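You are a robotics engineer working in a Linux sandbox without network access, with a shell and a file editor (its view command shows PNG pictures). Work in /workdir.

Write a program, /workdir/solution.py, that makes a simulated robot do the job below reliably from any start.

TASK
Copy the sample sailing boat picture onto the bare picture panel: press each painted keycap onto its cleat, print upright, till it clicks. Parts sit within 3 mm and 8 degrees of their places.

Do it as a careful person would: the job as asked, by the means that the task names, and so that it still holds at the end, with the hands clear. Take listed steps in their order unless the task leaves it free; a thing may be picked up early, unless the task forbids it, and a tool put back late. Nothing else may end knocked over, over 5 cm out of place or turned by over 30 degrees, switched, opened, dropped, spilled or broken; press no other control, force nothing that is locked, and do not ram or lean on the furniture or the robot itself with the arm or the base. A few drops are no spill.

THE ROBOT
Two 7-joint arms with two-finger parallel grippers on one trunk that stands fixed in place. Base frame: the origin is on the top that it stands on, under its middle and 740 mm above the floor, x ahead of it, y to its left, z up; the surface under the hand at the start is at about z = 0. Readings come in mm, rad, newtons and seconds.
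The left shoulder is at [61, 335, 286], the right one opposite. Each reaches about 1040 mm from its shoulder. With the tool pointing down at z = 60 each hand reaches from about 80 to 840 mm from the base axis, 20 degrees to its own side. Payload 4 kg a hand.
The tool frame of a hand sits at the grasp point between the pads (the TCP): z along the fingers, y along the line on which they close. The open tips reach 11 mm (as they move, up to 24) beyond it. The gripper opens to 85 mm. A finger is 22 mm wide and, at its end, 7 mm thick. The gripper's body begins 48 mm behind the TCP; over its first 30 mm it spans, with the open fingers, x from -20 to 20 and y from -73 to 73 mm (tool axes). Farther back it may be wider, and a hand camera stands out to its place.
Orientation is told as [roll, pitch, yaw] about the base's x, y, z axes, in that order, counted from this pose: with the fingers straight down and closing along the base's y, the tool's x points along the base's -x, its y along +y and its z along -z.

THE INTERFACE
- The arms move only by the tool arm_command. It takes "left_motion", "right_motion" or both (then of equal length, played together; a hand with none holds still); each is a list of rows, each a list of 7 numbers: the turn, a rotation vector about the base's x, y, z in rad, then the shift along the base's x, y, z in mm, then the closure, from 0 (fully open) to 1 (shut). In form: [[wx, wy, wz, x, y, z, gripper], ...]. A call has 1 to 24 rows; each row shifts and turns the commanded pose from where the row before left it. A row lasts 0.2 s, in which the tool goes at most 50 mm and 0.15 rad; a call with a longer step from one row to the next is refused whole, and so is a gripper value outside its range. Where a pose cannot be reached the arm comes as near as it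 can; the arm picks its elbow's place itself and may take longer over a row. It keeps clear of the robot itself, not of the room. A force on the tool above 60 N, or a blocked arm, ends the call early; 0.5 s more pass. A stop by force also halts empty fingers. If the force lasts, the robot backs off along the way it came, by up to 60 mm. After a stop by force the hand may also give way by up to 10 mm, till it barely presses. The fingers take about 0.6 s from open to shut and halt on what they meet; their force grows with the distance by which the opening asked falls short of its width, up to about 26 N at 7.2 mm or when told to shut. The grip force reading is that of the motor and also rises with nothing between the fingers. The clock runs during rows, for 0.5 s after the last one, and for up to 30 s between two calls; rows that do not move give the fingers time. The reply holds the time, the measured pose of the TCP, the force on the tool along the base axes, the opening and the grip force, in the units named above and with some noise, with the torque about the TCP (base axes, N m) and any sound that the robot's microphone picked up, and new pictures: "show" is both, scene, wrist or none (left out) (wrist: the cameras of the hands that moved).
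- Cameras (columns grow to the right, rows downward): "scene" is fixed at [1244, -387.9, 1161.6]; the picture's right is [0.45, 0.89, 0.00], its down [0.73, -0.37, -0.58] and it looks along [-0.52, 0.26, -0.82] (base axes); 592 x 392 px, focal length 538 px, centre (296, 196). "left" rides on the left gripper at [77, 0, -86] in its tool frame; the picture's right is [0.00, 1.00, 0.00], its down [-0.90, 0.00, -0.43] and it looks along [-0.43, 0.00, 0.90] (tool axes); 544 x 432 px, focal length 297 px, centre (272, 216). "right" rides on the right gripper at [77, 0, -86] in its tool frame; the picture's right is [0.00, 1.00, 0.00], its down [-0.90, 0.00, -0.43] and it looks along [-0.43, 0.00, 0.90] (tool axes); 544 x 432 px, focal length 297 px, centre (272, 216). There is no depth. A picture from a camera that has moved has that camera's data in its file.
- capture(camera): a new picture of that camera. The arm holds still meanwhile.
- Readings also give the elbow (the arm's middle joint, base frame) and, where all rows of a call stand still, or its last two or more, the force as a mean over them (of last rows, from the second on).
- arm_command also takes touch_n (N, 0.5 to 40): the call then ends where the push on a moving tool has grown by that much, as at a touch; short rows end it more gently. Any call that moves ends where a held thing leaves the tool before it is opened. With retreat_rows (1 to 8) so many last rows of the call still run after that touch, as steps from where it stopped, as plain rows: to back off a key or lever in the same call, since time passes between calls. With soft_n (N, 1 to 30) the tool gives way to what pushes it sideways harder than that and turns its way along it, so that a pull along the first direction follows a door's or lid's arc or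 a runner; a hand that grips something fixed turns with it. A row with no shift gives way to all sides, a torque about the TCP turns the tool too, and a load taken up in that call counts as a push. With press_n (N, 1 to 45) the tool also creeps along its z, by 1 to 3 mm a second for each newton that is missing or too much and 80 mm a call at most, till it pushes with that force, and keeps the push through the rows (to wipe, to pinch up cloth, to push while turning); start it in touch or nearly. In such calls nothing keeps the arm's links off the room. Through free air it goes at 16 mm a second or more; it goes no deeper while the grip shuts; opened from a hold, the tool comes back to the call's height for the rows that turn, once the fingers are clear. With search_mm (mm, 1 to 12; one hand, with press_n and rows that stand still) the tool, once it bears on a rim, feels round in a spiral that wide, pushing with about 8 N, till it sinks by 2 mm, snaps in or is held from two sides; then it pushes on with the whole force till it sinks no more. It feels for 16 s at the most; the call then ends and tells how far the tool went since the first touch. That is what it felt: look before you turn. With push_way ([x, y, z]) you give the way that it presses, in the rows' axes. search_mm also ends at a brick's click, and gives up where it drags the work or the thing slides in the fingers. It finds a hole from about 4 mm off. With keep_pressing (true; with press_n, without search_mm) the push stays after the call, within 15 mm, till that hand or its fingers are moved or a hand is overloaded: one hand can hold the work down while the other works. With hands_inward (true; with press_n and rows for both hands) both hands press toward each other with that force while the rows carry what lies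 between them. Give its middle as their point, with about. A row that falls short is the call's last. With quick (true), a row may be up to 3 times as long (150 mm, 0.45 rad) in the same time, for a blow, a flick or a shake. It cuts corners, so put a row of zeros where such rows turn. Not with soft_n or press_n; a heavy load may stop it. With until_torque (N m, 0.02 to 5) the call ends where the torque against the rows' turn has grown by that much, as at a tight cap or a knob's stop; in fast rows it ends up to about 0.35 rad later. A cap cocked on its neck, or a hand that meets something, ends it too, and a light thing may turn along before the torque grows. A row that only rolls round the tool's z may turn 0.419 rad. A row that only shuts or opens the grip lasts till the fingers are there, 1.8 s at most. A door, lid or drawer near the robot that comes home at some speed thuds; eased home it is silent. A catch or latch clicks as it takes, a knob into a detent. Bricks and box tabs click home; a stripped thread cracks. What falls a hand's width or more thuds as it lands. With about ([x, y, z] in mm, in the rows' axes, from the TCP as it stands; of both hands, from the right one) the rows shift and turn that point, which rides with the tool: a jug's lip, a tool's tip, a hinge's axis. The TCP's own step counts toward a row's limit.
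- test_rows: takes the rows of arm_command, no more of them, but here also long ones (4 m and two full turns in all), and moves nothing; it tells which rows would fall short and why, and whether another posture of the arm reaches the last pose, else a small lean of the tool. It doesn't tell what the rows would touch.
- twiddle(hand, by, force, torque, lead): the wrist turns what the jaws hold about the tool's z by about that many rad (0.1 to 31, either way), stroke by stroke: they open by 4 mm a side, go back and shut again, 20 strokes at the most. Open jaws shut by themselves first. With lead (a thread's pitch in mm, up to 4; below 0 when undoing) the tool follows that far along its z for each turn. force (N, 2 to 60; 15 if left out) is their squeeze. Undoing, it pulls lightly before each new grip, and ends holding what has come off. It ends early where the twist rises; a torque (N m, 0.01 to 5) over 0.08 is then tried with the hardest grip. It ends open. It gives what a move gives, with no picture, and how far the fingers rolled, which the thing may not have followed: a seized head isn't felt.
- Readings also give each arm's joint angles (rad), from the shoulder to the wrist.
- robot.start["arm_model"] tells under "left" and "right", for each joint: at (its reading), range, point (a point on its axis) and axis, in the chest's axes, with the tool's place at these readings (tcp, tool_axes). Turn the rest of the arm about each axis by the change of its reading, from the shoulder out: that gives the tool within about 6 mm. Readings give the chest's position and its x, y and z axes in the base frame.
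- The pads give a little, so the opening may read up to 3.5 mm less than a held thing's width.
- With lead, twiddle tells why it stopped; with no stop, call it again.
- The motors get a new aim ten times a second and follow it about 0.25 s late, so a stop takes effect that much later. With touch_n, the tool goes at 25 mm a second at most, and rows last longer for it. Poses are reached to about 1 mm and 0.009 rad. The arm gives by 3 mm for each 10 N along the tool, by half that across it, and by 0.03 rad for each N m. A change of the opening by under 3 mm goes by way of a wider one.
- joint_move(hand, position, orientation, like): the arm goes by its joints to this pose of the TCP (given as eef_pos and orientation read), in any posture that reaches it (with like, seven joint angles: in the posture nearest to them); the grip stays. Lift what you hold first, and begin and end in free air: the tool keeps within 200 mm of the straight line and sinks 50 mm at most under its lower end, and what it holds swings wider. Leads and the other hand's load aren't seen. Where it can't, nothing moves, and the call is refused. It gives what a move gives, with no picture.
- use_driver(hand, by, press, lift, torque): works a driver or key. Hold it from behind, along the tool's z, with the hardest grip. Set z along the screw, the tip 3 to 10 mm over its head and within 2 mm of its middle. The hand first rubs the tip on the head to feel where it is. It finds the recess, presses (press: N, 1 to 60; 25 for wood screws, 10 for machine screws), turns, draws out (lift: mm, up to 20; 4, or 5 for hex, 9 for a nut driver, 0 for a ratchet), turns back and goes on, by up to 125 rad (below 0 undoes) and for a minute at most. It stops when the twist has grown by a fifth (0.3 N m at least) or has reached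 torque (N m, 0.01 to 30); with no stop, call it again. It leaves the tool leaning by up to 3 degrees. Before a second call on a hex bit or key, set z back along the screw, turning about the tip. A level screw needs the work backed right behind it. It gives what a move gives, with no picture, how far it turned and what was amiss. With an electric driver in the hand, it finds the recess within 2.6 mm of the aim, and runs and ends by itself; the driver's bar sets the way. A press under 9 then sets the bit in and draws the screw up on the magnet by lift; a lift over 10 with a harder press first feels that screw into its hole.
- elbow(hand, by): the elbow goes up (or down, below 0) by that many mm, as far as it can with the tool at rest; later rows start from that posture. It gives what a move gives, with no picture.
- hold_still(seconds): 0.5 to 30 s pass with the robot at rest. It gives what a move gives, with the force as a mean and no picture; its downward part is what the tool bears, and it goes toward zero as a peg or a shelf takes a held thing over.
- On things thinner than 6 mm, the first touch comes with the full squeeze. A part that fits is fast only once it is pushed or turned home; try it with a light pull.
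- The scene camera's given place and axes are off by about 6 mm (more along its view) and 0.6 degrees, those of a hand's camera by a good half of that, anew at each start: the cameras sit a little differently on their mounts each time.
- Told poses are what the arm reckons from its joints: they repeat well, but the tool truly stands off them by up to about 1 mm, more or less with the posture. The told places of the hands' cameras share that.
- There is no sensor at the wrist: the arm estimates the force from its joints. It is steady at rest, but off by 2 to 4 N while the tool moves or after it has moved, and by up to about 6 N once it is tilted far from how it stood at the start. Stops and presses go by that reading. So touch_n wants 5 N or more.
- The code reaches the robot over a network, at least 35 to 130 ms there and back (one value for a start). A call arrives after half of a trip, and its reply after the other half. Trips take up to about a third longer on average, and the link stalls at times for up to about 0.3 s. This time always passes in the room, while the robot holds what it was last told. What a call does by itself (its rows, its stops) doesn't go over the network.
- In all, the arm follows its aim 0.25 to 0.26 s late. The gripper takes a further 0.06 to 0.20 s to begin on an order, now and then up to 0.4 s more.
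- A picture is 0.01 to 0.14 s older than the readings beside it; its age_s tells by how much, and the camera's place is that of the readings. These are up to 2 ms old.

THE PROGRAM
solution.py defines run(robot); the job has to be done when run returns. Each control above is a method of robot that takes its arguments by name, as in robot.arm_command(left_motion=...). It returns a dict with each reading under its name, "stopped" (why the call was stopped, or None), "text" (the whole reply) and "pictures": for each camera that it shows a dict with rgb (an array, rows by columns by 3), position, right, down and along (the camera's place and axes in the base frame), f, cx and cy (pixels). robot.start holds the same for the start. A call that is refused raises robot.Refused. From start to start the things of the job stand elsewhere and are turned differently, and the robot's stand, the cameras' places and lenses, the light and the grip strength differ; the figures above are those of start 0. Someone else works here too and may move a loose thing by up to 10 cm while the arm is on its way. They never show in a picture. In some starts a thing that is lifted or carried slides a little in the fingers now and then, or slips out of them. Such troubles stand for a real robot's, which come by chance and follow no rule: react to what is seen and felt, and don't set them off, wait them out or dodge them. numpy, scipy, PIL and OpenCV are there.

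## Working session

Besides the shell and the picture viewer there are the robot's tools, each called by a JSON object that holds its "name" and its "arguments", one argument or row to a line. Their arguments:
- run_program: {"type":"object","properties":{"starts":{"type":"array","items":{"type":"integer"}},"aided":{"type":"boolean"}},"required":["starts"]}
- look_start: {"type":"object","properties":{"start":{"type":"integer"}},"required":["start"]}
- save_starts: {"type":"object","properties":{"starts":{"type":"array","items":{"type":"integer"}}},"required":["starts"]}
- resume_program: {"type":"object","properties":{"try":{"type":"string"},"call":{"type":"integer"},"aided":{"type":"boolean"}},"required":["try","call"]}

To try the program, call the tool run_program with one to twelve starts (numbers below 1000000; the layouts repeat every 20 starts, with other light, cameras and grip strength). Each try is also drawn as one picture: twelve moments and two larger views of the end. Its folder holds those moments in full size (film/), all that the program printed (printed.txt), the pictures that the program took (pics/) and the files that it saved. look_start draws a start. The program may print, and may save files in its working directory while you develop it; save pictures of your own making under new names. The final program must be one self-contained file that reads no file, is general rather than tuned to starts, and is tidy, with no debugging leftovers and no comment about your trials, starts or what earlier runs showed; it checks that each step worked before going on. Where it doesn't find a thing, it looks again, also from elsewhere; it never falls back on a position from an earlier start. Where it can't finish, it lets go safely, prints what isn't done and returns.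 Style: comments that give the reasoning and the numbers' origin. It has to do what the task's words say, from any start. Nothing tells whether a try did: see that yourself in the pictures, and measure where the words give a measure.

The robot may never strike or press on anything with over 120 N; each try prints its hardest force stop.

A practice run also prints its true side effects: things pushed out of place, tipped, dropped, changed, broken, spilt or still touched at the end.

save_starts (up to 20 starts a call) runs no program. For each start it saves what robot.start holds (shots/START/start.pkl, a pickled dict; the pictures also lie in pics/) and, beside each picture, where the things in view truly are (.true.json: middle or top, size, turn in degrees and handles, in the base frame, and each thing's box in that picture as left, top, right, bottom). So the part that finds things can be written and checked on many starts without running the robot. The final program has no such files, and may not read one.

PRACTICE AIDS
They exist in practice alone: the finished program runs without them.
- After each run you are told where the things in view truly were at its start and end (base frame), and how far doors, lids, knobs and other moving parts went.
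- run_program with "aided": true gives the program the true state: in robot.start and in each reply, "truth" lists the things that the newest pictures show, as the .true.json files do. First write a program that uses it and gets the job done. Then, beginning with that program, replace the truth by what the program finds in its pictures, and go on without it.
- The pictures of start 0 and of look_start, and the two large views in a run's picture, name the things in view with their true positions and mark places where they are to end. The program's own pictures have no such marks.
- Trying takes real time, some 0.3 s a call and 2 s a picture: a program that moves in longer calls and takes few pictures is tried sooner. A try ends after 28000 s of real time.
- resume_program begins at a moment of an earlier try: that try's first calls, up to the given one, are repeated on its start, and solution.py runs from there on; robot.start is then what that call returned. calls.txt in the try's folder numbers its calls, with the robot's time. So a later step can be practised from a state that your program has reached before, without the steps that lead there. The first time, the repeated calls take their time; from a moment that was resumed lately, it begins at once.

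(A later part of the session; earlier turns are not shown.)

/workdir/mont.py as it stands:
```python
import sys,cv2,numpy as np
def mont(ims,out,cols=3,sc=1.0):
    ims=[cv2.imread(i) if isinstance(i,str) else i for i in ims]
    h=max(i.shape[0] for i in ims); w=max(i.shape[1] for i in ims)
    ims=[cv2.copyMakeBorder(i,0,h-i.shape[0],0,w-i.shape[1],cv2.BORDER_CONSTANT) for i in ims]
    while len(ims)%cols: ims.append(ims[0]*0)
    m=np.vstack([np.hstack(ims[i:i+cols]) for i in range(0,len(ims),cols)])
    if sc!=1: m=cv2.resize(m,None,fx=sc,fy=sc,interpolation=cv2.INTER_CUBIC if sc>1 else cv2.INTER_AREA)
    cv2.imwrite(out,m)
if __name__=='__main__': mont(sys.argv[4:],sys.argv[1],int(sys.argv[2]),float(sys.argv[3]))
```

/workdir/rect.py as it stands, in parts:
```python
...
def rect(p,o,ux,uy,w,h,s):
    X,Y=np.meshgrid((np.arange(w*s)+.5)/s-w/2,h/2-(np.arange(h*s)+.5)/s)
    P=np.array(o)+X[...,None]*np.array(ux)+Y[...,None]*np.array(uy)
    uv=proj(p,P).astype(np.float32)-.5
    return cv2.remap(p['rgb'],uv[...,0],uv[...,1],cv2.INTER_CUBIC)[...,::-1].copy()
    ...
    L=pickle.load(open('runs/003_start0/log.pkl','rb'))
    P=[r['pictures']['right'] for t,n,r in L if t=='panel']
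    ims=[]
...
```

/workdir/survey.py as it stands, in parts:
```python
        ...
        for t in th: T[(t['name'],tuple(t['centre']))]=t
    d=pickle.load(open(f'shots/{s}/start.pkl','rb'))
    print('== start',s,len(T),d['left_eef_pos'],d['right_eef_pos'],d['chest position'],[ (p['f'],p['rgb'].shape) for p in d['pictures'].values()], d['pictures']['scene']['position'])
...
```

View /workdir/pics/a.png

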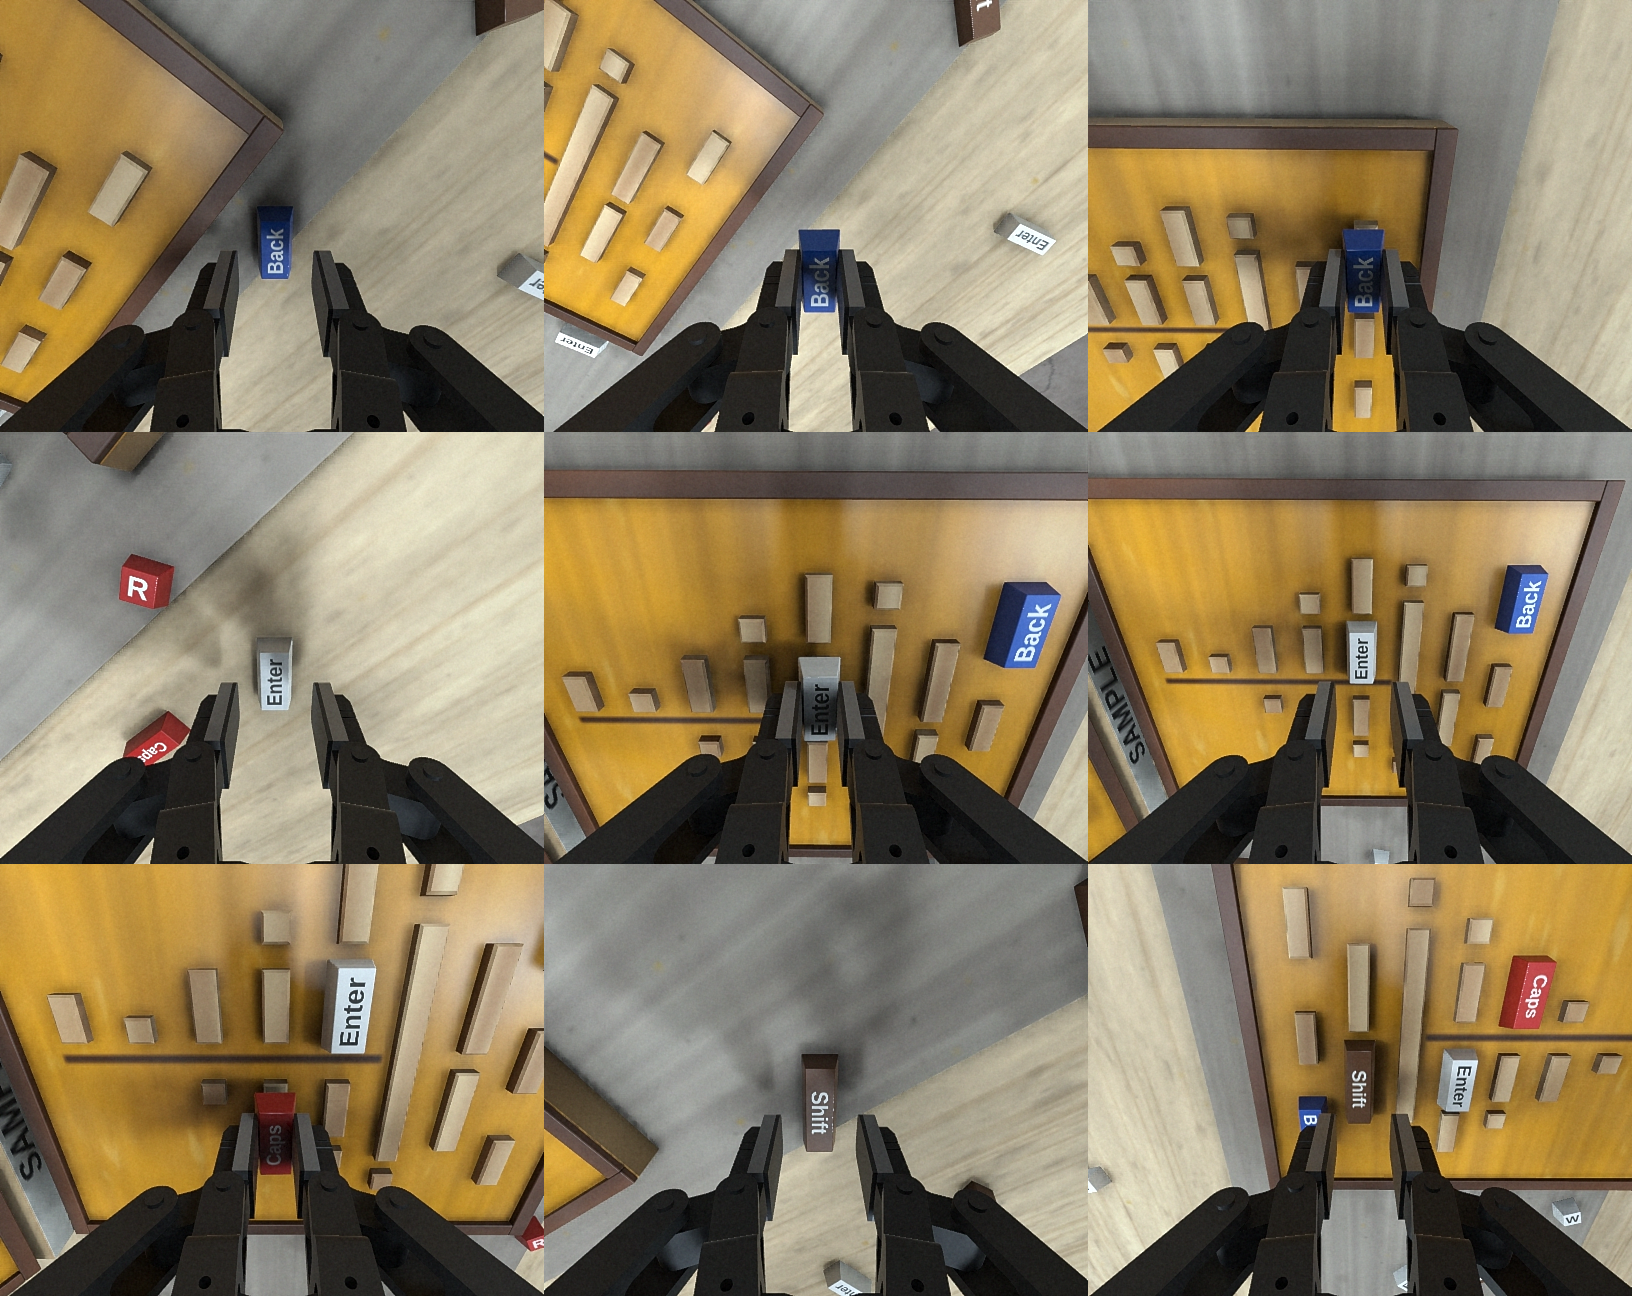

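```bash
cd /workdir
cat > m1.py <<'E'
from rect import *
ims=[]
for s in (0,1,2,19):
    p=pickle.load(open(f'shots/{s}/start.pkl','rb'))['pictures']['scene']
    k=0.7
    im=rect(p,[500,0,0],[1,0,0],[0,1,0],1200,1100,k)
    for x in range(-100,1101,100):
        for y in range(-500,501,100):
            c=(int((x+100)*k),int((550-y)*k)); cv2.circle(im,c,1,(255,0,255),-1)
            if y==0: cv2.putText(im,str(x),c,0,.35,(0,255,255))
            if x==1000: cv2.putText(im,str(y),c,0,.35,(0,255,255))
    ims.append(im)
mont(ims,'pics/a.png',2)
E
python3 m1.py
```

```text
(no output)
```

View /workdir/pics/a.png

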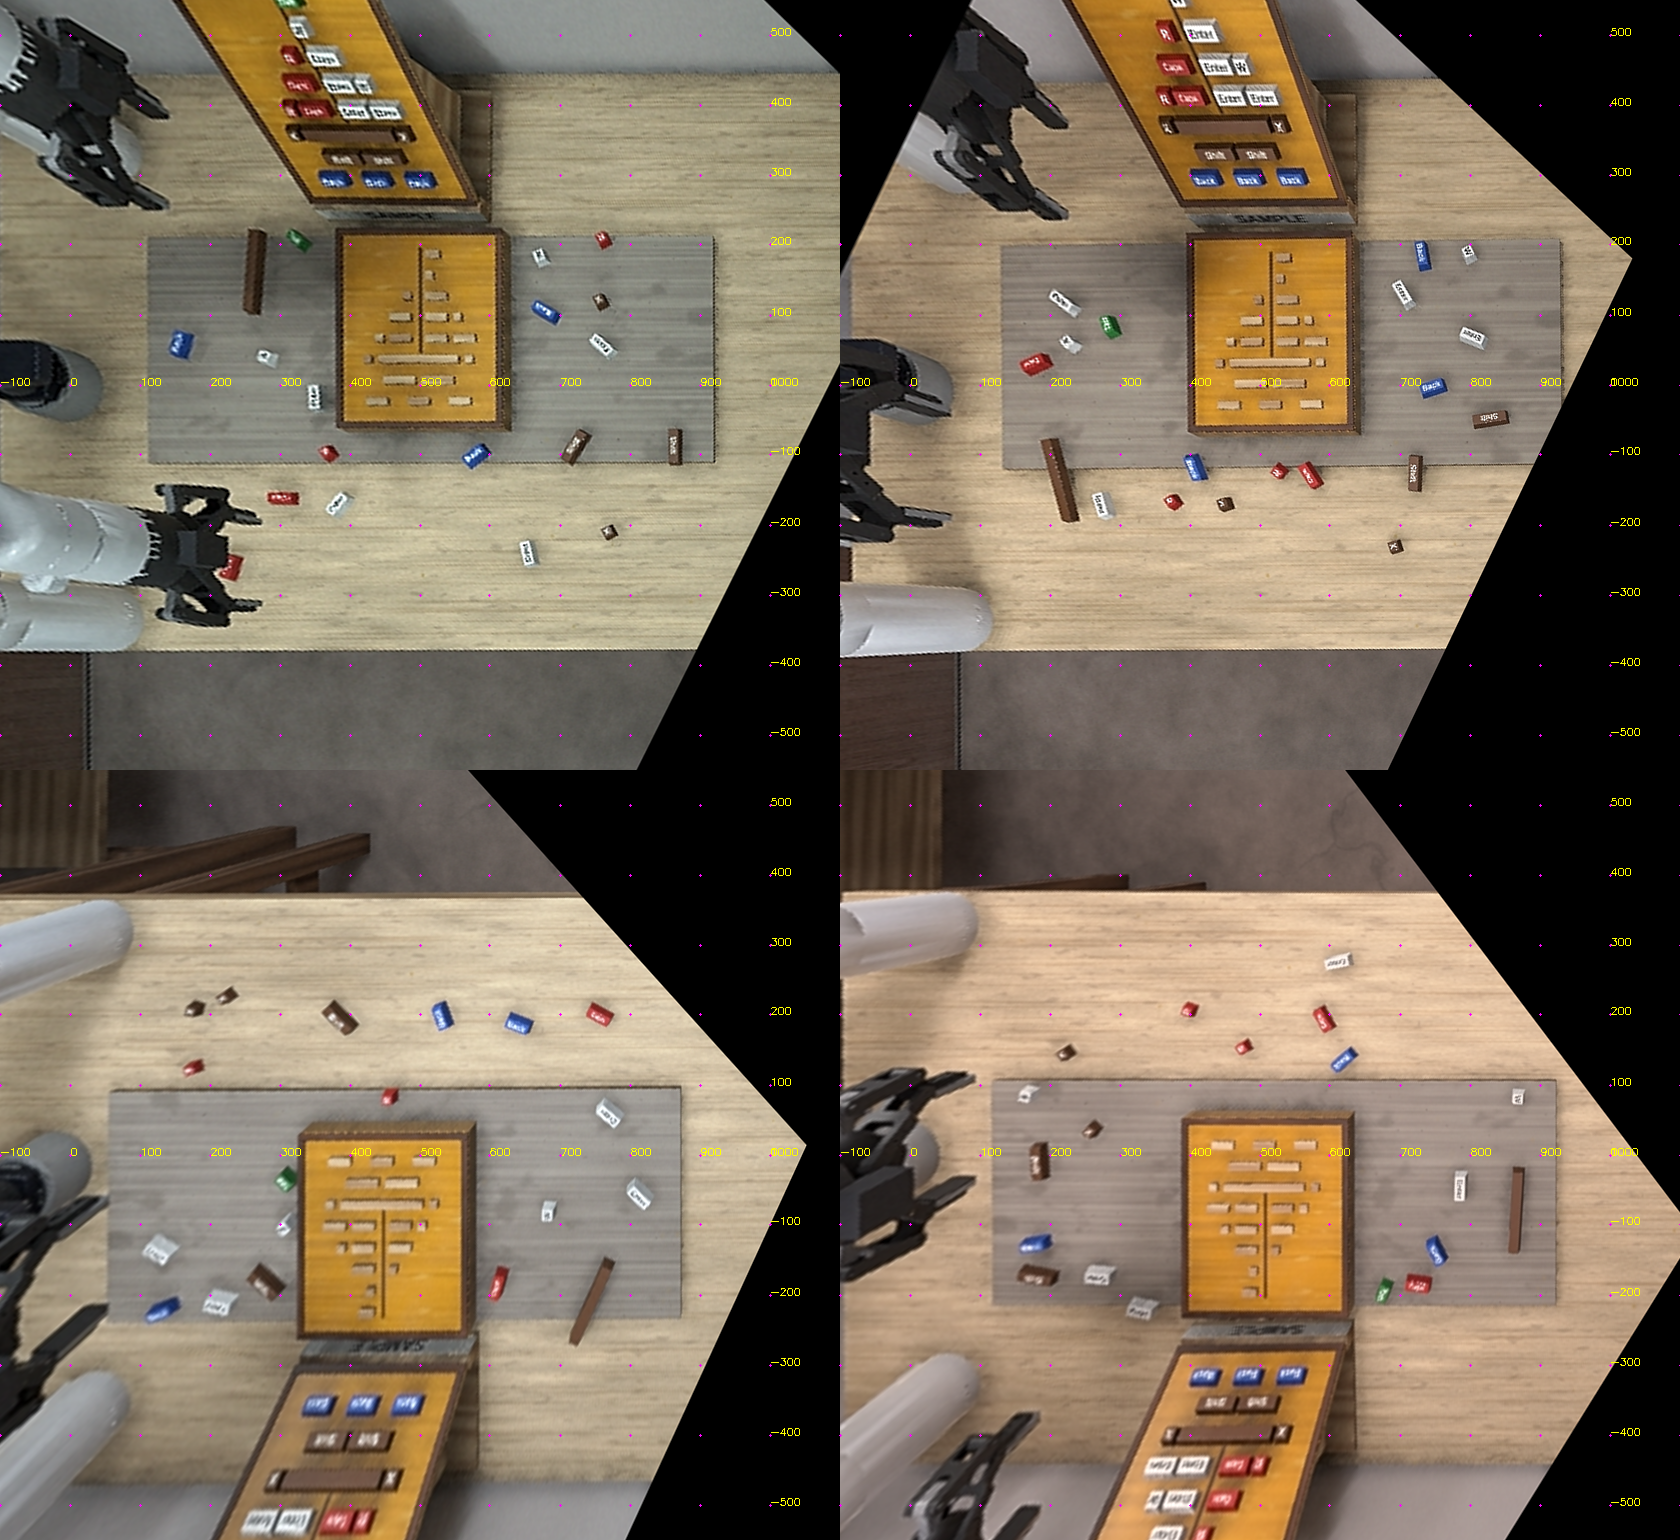

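```bash
cd /workdir; mkdir -p src
cat > src/10_base.py <<'E'
"""Copy the sailing boat: find every painted keycap and click it onto its cleat.

Lengths are in mm and angles in rad, in the robot's base frame unless said otherwise.
"""
import itertools
from collections import Counter, namedtuple

import cv2
import numpy as np
from scipy.optimize import least_squares
from scipy.spatial.transform import Rotation

# ---------------------------------------------------------------------------------------------
# The things of the job, as measured on them
# ---------------------------------------------------------------------------------------------

UNIT = 19.05                    # keyboard pitch; a keycap is a number of units long, less a gap
CAP_GAP = 1.05
CAP_WIDTH = UNIT - CAP_GAP
CAP_HEIGHT = 13.0
CAP_TAPER = 2.3                 # each side leans in by 10 degrees

Kind = namedtuple("Kind", "name paint units legend")
BACK = Kind("blue Back", "blue", 2, "Back")
SHIFT = Kind("brown Shift", "brown", 2.75, "Shift")
SPACE = Kind("brown space bar", "brown", 6.25, "")
KEY_X = Kind("brown X", "brown", 1, "X")
ENTER = Kind("white Enter", "white", 2, "Enter")
KEY_W = Kind("white W", "white", 1, "W")
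CAPS = Kind("red Caps", "red", 2, "Caps")
KEY_R = Kind("red R", "red", 1, "R")
TAB = Kind("green Tab", "green", 1.5, "Tab")
KINDS = (BACK, SHIFT, SPACE, KEY_X, ENTER, KEY_W, CAPS, KEY_R, TAB)

# The boat as the sample shows it, from the waves up to the flag: each keycap with the distance
# of its middle from the mast in units. The rows are 1.5 units apart, centred on the panel.
BOAT = (
    ((BACK, -3), (BACK, 0), (BACK, 3)),
    ((SHIFT, -1.375), (SHIFT, 1.375)),
    ((KEY_X, -3.625), (SPACE, 0), (KEY_X, 3.625)),
    ((KEY_R, -2.8), (CAPS, -1.3), (ENTER, 1.3), (ENTER, 3.3)),
    ((CAPS, -1.3), (ENTER, 1.3), (KEY_W, 2.8)),
    ((KEY_R, -0.8), (ENTER, 1.3)),
    ((KEY_W, 0.8),),
    ((TAB, 1.05),),
)
Slot = namedtuple("Slot", "kind x y")
SLOTS = tuple(Slot(kind, across * UNIT, (row - 3.5) * 1.5 * UNIT)
              for row, caps in enumerate(BOAT) for kind, across in caps)

BOARD_SIZE = np.array([800.0, 320.0, 9.0])      # the grey work board on the table
PANEL_SIZE = np.array([230.0, 276.0, 22.0])     # up to the orange face
FACE_Z = BOARD_SIZE[2] + PANEL_SIZE[2]
FRAME_WIDTH, FRAME_HEIGHT = 10.0, 6.0           # the dark rim on that face
CLEAT_INSET, CLEAT_HEIGHT, CLEAT_CHAMFER = 3.5, 6.0, 1.2


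# ---------------------------------------------------------------------------------------------
# Geometry
# ---------------------------------------------------------------------------------------------

UP = np.array([0.0, 0.0, 1.0])


def turn(vector):
    """Rotation matrix (or a stack of them) of a rotation vector."""
    return Rotation.from_rotvec(vector).as_matrix()


def about_x(angle):
    c, s = np.cos(angle), np.sin(angle)
    return np.array([[1, 0, 0], [0, c, -s], [0, s, c]])


def about_y(angle):
    c, s = np.cos(angle), np.sin(angle)
    return np.array([[c, 0, s], [0, 1, 0], [-s, 0, c]])


def about_z(angle):
    c, s = np.cos(angle), np.sin(angle)
    return np.array([[c, -s, 0], [s, c, 0], [0, 0, 1]])


def angle_between(axes_a, axes_b):
    return np.arccos(np.clip((np.sum(axes_a * axes_b) - 1) / 2, -1, 1))


def wrap(angle):
    return (angle + np.pi) % (2 * np.pi) - np.pi


def length(vector):
    return float(np.linalg.norm(vector))


class Pose:
    """A frame: its origin and, as the columns of a matrix, its axes."""

    def __init__(self, origin, axes=np.eye(3)):
        self.origin = np.array(origin, float)
        self.axes = np.array(axes, float)

    def __matmul__(self, other):
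        return Pose(self.outer(other.origin), self.axes @ other.axes)

    def inverse(self):
        return Pose(-self.origin @ self.axes, self.axes.T)

    def outer(self, points):
        return np.asarray(points, float) @ self.axes.T + self.origin

    def inner(self, points):
        return (np.asarray(points, float) - self.origin) @ self.axes

    def shifted(self, shift):
        return Pose(self.origin + shift, self.axes)

    @property
    def yaw(self):
        return np.arctan2(self.axes[1, 0], self.axes[0, 0])

    @property
    def tilt(self):
        return np.arccos(np.clip(self.axes[2, 2], -1, 1))


def level(x, y, z, yaw):
    return Pose([x, y, z], about_z(yaw))


def rectangle(half_x, half_y, z):
    return np.array([[-half_x, -half_y, z], [half_x, -half_y, z],
                     [half_x, half_y, z], [-half_x, half_y, z]])


def cap_half(kind):
    return np.array([kind.units * UNIT - CAP_GAP, CAP_WIDTH, CAP_HEIGHT]) / 2


def cap_corners(kind):
    """A keycap about its middle: x runs along the print, y to its head and z out of it."""
    x, y, z = cap_half(kind)
    return np.vstack([rectangle(x, y, -z), rectangle(x - CAP_TAPER, y - CAP_TAPER, z)])


def cleat_corners(slot):
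    """A cleat in the panel's frame, whose origin is the middle of the orange face."""
    x, y = cap_half(slot.kind)[:2] - CLEAT_INSET
    return np.vstack([rectangle(x, y, 0), rectangle(x, y, CLEAT_HEIGHT - CLEAT_CHAMFER),
                      rectangle(x - CLEAT_CHAMFER, y - CLEAT_CHAMFER, CLEAT_HEIGHT)]
                     ) + [slot.x, slot.y, 0]


def seat(slot):
    """Pose of a keycap that is home on its cleat, in the panel's frame."""
    return Pose([slot.x, slot.y, CAP_HEIGHT / 2])


E
cat > src/20_view.py <<'E'
# ---------------------------------------------------------------------------------------------
# Pictures
# ---------------------------------------------------------------------------------------------

FINGER_ROW = 244                # the fingers fill a hand camera's picture from this row down
FINGER_DEPTH = 132.0            # distance of their tips along that camera's axis


def sample(image, pixels):
    """Bilinear values of an image at pixel places of any shape (..., 2)."""
    grid = pixels.reshape(-1, pixels.shape[-2], 2).astype(np.float32)
    values = cv2.remap(image, grid, None, cv2.INTER_LINEAR, borderMode=cv2.BORDER_REPLICATE)
    return values.reshape(pixels.shape[:-1] + image.shape[2:])


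class View:
    """A picture with its camera.

    mount is how far the camera truly sits off its told place (shift, then turn, in its own
    axes). All views of one camera share that array, so a calibration corrects them all.
    """

    def __init__(self, picture, mount, opening=None):
        self.rgb = np.ascontiguousarray(picture["rgb"], np.uint8)
        self.told = Pose(picture["position"],
                         np.column_stack([picture[k] for k in ("right", "down", "along")]))
        self.focal = picture["f"]
        self.centre = np.array([picture["cx"], picture["cy"]]) - 0.5    # as an array index
        self.mount = mount
        self.opening = opening

    @property
    def camera(self):
        return self.told @ Pose(self.mount[:3], turn(self.mount[3:]))

    def project(self, points):
        local = self.camera.inner(points)
        return self.centre + self.focal * local[..., :2] / np.maximum(local[..., 2:], 1.0)

    def on_plane(self, pixels, z):
        """Where the rays of these pixels meet the height z."""
        camera = self.camera
        flat = (np.asarray(pixels, float) - self.centre) / self.focal
        rays = flat @ camera.axes[:, :2].T + camera.axes[:, 2]
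        return camera.origin + rays * (z - camera.origin[2]) / np.minimum(rays[..., 2:], -1e-3)

    def shows(self, pixels, margin=2):
        """Which pixels lie in the picture and are not covered by the camera's own hand."""
        u, v = pixels[..., 0], pixels[..., 1]
        height, width = self.rgb.shape[:2]
        inside = (u > margin) & (u < width - 1 - margin) & (v > margin) & (v < height - 5 - margin)
        if self.opening is None:
            return inside
        between = self.focal * (self.opening / 2 - 1) / FINGER_DEPTH - margin
        middle = self.centre[0] - self.focal * self.mount[0] / FINGER_DEPTH
        top = FINGER_ROW - self.focal * self.mount[1] / FINGER_DEPTH - margin
        aside = np.abs(u - middle)
        # Outward of each finger its linkage falls away at about 30 degrees.
        return inside & ((aside < between) | (v < top + 0.55 * np.maximum(aside - between - 45, 0)))

    def yellowness(self):
        """Green less blue: high on the orange face, middling on the table, low on all else."""
        rgb = self.rgb.astype(np.float32)
        return cv2.GaussianBlur(rgb[..., 1] - rgb[..., 2], (0, 0), 0.7)


Edges = namedtuple("Edges", "points normals found share")


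def find_outlines(view, pose, solids, reach, contrast):
    """Look for the outlines of convex solids on yellower ground, within reach pixels.

    Gives points on the solids, the outline's normals there, the pixels where the edge truly
    is, and the share of the visible outline that was found.
    """
    points, normals = [], []
    for corners in solids:
        pixels = view.project(pose.outer(corners))
        hull = cv2.convexHull(pixels.astype(np.float32), returnPoints=False)[:, 0]
        for a, b in zip(hull, np.roll(hull, -1)):
            along = pixels[b] - pixels[a]
            count = min(int(length(along) / 4) - 1, 150)
            if count > 0:
                steps = (np.arange(count)[:, None] + 1) / (count + 1)
                points.append(corners[a] + steps * (corners[b] - corners[a]))
                normals.append(np.tile([along[1], -along[0]], (count, 1)) / length(along))
    if not points:
        return None
    points, normals = np.vstack(points), np.vstack(normals)
    pixels = view.project(pose.outer(points))
    seen = view.shows(pixels, reach + 2)
    if seen.sum() < 10:
        return None
    points, normals, pixels = points[seen], normals[seen], pixels[seen]
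    offsets = np.arange(-reach - 1.5, reach + 1.6, 0.5)
    profiles = sample(view.yellowness(), pixels[:, None] + offsets[:, None] * normals[:, None])
    rise = profiles[:, 4:] - profiles[:, :-4]
    peak = 1 + np.argmax(rise[:, 1:-1], axis=1)
    before, at, after = (rise[np.arange(len(rise)), peak + k] for k in (-1, 0, 1))
    good = (at > contrast) & (at >= before) & (at >= after)
    # The vertex of the parabola through the three values places the edge within a pixel.
    offset = offsets[peak + 2] + 0.25 * (after - before) / np.maximum(2 * at - before - after, 1e-3)
    found = pixels + offset[:, None] * normals
    return Edges(points[good], normals[good], found[good], good.mean())


def fit_outlines(views, pose, solids, reaches, contrast, calibrate=False, free=(0, 1, 5)):
    """Move a thing till its outlines match the views; with calibrate, the camera's mount too.

    free lists what may change: shifts along x, y, z (0 to 2) and turns about them (3 to 5).
    Gives the pose and the share of the outlines that then lies within a pixel of an edge.
    """
    free = list(free)
    mount = views[0].mount
    spread = np.array([4.0, 4.0, 4.0, 0.007, 0.007, 0.007])     # of a hand camera's mount

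    def moved(values):
        change = np.zeros(6)
        change[free] = values[:len(free)]
        return Pose(pose.origin + change[:3], turn(change[3:]) @ pose.axes)

    def misses(values):
        if calibrate:
            mount[:] = values[len(free):]
        thing = moved(values)
        return np.concatenate(
            [np.sum((view.project(thing.outer(e.points)) - e.found) * e.normals, axis=1)
             for view, e in edges] + [mount / spread * calibrate])

    for reach in reaches:
        edges = [(view, find_outlines(view, pose, solids, reach, contrast)) for view in views]
        edges = [(view, e) for view, e in edges if e and len(e.points) >= 10]
        if not edges:
            return pose, 0.0
        first = np.r_[np.zeros(len(free)), mount[:6 * calibrate]]
        best = least_squares(misses, first, loss="cauchy", f_scale=0.2 * reach,
                             x_scale=np.r_[spread[free], spread[:6 * calibrate]], max_nfev=25).x
        close = np.mean(np.abs(misses(best)[:-6]) < 1.0)
        pose = moved(best)
    return pose, close * np.mean([e.share for _, e in edges])


E
cat > t1.py <<'E'
import pickle,time
exec(open('src/10_base.py').read()+open('src/20_view.py').read())
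np.set_printoptions(precision=3,suppress=True,linewidth=200)
L=pickle.load(open('runs/003_start0/log.pkl','rb'))
for ins,hh,ch in [(3.5,6,1.2),(3.3,6,1.2),(3.1,6,1.2),(3.7,6,1.2),(3.5,5,1.2),(3.5,7,1.2),(3.5,6,.6),(3.5,6,.1),(3.5,5,.1),(3.5,5,.6),(3.3,5,.6),(3.3,5.5,.6)]:
    CLEAT_INSET,CLEAT_HEIGHT,CLEAT_CHAMFER=ins,hh,ch
    m=np.zeros(6)
    V=[View(r['pictures']['right'],m,85) for t,n,r in L if t=='panel']
    t=time.time()
    S=[cleat_corners(s) for s in SLOTS]
    p,q=fit_outlines(V,level(520,70,31,0),S,(8,4,2,2),12,True)
    res=np.concatenate([np.sum((v.project(p.outer(e.points))-e.found)*e.normals,1) for v in V for e in [find_outlines(v,p,S,2,12)]])
    print(ins,hh,ch,p.origin,p.yaw.round(4),round(q,3),m,res.mean().round(3),res.std().round(3),round(time.time()-t,2))
for v in V:
    p2,q=fit_outlines([v],p,S,(3,2),12); print(p2.origin,p2.yaw.round(4),q)
v=[View(r['pictures']['right'],m,85) for t,n,r in L if t=='sample'][0]
px=np.array([[374,582-432],[244,582-432],[286,831-432],[393,650-432],[227,649-432],[327,757-432]],float)
P=np.array([[-57.15,-100,13],[57.15,-100,13],[20,100,13],[-69,-42.9,13],[69,-42.9,13],[-15.2,42.9,13]])
r=least_squares(lambda a:(v.project(Pose(a[:3],turn(a[3:])).outer(P))-px).ravel(),[520,300,150,1,0,0]); print(r.x,r.fun)
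p,q=fit_outlines([v],Pose(r.x[:3],turn(r.x[3:])),[seat(s).outer(cap_corners(s.kind)) for s in SLOTS],(5,3,2),12,free=range(6)); print(p.origin,Rotation.from_matrix(p.axes).as_rotvec(),q)
for s in range(20):
    d=pickle.load(open(f'shots/{s}/start.pkl','rb')); print(s,d['left_elbow'],d['right_elbow'],d['left_joint angles'][::2],d['right_joint angles'][::2])
E
python3 t1.py
```

```text
3.5 6 1.2 [520.     70.034  31.   ] 0.0009 0.468 [-0.84  -1.234  4.376 -0.001 -0.003 -0.002] -0.138 0.512 0.21
3.3 6 1.2 [519.996  70.153  31.   ] 0.0008 0.471 [-0.808 -1.233  4.202 -0.001 -0.004 -0.002] 0.069 0.48 0.2
3.1 6 1.2 [519.991  70.269  31.   ] 0.0011 0.459 [-0.797 -1.173  3.918 -0.001 -0.004 -0.003] 0.26 0.503 0.21
3.7 6 1.2 [520.073  69.814  31.   ] -0.0005 0.418 [-0.713 -1.277  4.404 -0.001 -0.004 -0.001] -0.297 0.589 0.23
3.5 5 1.2 [520.038  69.885  31.   ] -0.0008 0.432 [-0.514 -1.424  4.694 -0.001 -0.005 -0.001] -0.302 0.569 0.23
3.5 7 1.2 [520.035  70.085  31.   ] 0.0007 0.468 [-0.819 -1.171  3.769 -0.002 -0.004 -0.002] 0.027 0.51 0.38
3.5 6 0.6 [519.998  70.079  31.   ] 0.002 0.467 [-0.935 -1.229  4.03  -0.002 -0.003 -0.003] -0.042 0.507 0.2
3.5 6 0.1 [520.041  70.085  31.   ] 0.0007 0.465 [-0.811 -1.142  3.708 -0.002 -0.004 -0.002] 0.043 0.509 0.22
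3.5 5 0.1 [519.999  70.045  31.   ] 0.0007 0.469 [-0.843 -1.176  4.323 -0.001 -0.003 -0.002] -0.123 0.512 0.24
3.5 5 0.6 [520.004  69.978  31.   ] 0.0007 0.461 [-0.739 -1.321  4.527 -0.001 -0.004 -0.002] -0.199 0.515 0.21
3.3 5 0.6 [520.004  70.131  31.   ] 0.0002 0.478 [-0.745 -1.28   4.432 -0.001 -0.004 -0.002] -0.002 0.495 0.23
3.3 5.5 0.6 [519.986  70.16   31.   ] 0.0009 0.468 [-0.839 -1.199  4.142 -0.001 -0.003 -0.003] 0.085 0.485 0.21
[520.035  70.259  31.   ] 0.0014 0.5524475524475525
[519.804  70.13   31.   ] -0.0006 0.5771028037383178
[520.19   70.045  31.   ] -0.0009 0.14316702819956614
[520.265  70.166  31.   ] 0.0021 0.527114967462039
[520.001  70.184  31.   ] 0.0015 0.603112840466926
[489.997 309.61  154.084   1.068   0.016   0.002] [ 1.716  1.126 -1.725  0.942 -1.24   0.072 -0.599 -0.411 -0.141 -0.373  1.977 -1.25 ]
[489.921 310.117 154.619] [ 1.031 -0.025 -0.017] 0.4507658643326039
0 [191.0, 307.1, 685.1] [212.1, -430.0, 665.0] [0.218, -0.393, 0.124, 2.534] [-0.539, -0.965, 0.396, 2.625]
1 [223.2, 326.1, 674.2] [185.9, -412.9, 678.9] [0.066, -0.62, 0.244, 2.419] [-0.515, -1.251, 0.361, 2.409]
2 [167.0, 339.0, 693.0] [154.0, -347.0, 696.0] [-0.028, -0.571, 0.143, 2.59] [-0.115, -0.574, 0.134, 2.651]
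3 [142.0, 342.2, 698.1] [173.0, -397.1, 686.0] [-0.068, -0.534, 0.106, 2.669] [-0.471, -1.114, 0.298, 2.478]
4 [201.1, 366.0, 681.2] [164.0, -359.1, 692.8] [-0.195, -0.869, 0.283, 2.436] [-0.209, -0.731, 0.185, 2.585]
5 [208.8, 351.1, 679.0] [252.0, -473.0, 632.1] [-0.091, -0.764, 0.265, 2.433] [-0.599, -1.26, 0.599, 2.405]
6 [201.8, 361.9, 681.0] [258.9, -519.9, 604.1] [-0.175, -0.799, 0.274, 2.457] [-0.721, -1.477, 0.733, 2.299]
7 [231.0, 335.0, 669.9] [173.0, -352.9, 691.1] [0.012, -0.719, 0.29, 2.372] [-0.155, -0.354, 0.101, 2.927]
8 [254.0, 399.0, 653.3] [197.1, -343.1, 683.8] [-0.302, -0.894, 0.414, 2.517] [-0.049, -0.716, 0.223, 2.471]
9 [205.8, 353.9, 679.9] [187.9, -353.0, 686.1] [-0.12, -0.422, 0.157, 2.81] [-0.12, -0.777, 0.229, 2.489]
10 [211.2, 299.0, 677.1] [248.1, -431.1, 648.1] [0.237, -0.417, 0.155, 2.475] [-0.452, -1.072, 0.485, 2.48]
11 [174.1, 334.8, 691.1] [253.0, -431.1, 645.8] [0.014, -0.572, 0.152, 2.562] [-0.442, -1.073, 0.497, 2.466]
12 [166.0, 346.0, 693.1] [205.0, -360.0, 680.0] [-0.084, -0.642, 0.159, 2.58] [-0.152, -0.775, 0.272, 2.456]
13 [188.0, 340.1, 686.9] [153.0, -349.0, 696.0] [-0.024, -0.623, 0.19, 2.519] [-0.134, -0.578, 0.136, 2.662]
14 [190.3, 345.1, 686.1] [204.0, -349.9, 681.2] [-0.059, -0.709, 0.211, 2.492] [-0.087, -0.709, 0.25, 2.466]
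15 [147.7, 335.9, 696.8] [204.1, -338.0, 681.1] [0.0, -0.452, 0.096, 2.676] [-0.01, -0.663, 0.225, 2.463]
16 [165.0, 353.1, 693.0] [191.0, -353.1, 685.1] [-0.155, -0.653, 0.171, 2.604] [-0.119, -0.763, 0.23, 2.484]
17 [189.0, 351.1, 686.0] [121.0, -352.1, 702.1] [-0.11, -0.668, 0.215, 2.527] [-0.25, -0.602, 0.096, 2.763]
18 [224.1, 297.9, 672.1] [170.0, -519.0, 645.9] [0.227, -0.464, 0.188, 2.433] [2.053, 1.251, 0.527, 2.272]
19 [136.0, 334.0, 699.7] [203.1, -349.1, 681.0] [0.021, -0.407, 0.075, 2.709] [-0.086, -0.747, 0.248, 2.452]
```

```bash
cd /workdir; cat > t2.py <<'E'
import pickle,time
from mont import mont
exec(open('src/10_base.py').read()+open('src/20_view.py').read())
L=pickle.load(open('runs/003_start0/log.pkl','rb'))
m=np.zeros(6)
V=[View(r['pictures']['right'],m,85) for t,n,r in L if t=='panel']
S=[cleat_corners(s) for s in SLOTS]
p,q=fit_outlines(V,level(520,70,31,0),S,(8,4,2,2),12,True)
ims=[]
for v in (V[2],V[1]):
  e=find_outlines(v,p,S,2,12); print(e.share)
  for im in (v.rgb[...,::-1],np.dstack([np.clip(v.yellowness()*2,0,255).astype(np.uint8)]*3)):
    im=cv2.resize(im,None,fx=4,fy=4,interpolation=cv2.INTER_NEAREST)
    for f in e.found: cv2.circle(im,tuple(np.round(f*4+1.5).astype(int)),1,(0,255,0),-1)
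    for s in S:
        for f in v.project(p.outer(s)): cv2.circle(im,tuple(np.round(f*4+1.5).astype(int)),1,(255,0,0),-1)
    ims.append(im[350:800,700:1450])
mont(ims,'pics/a.png',2)
E
python3 t2.py
```

```text
0.15212527964205816
0.60431654676259
```

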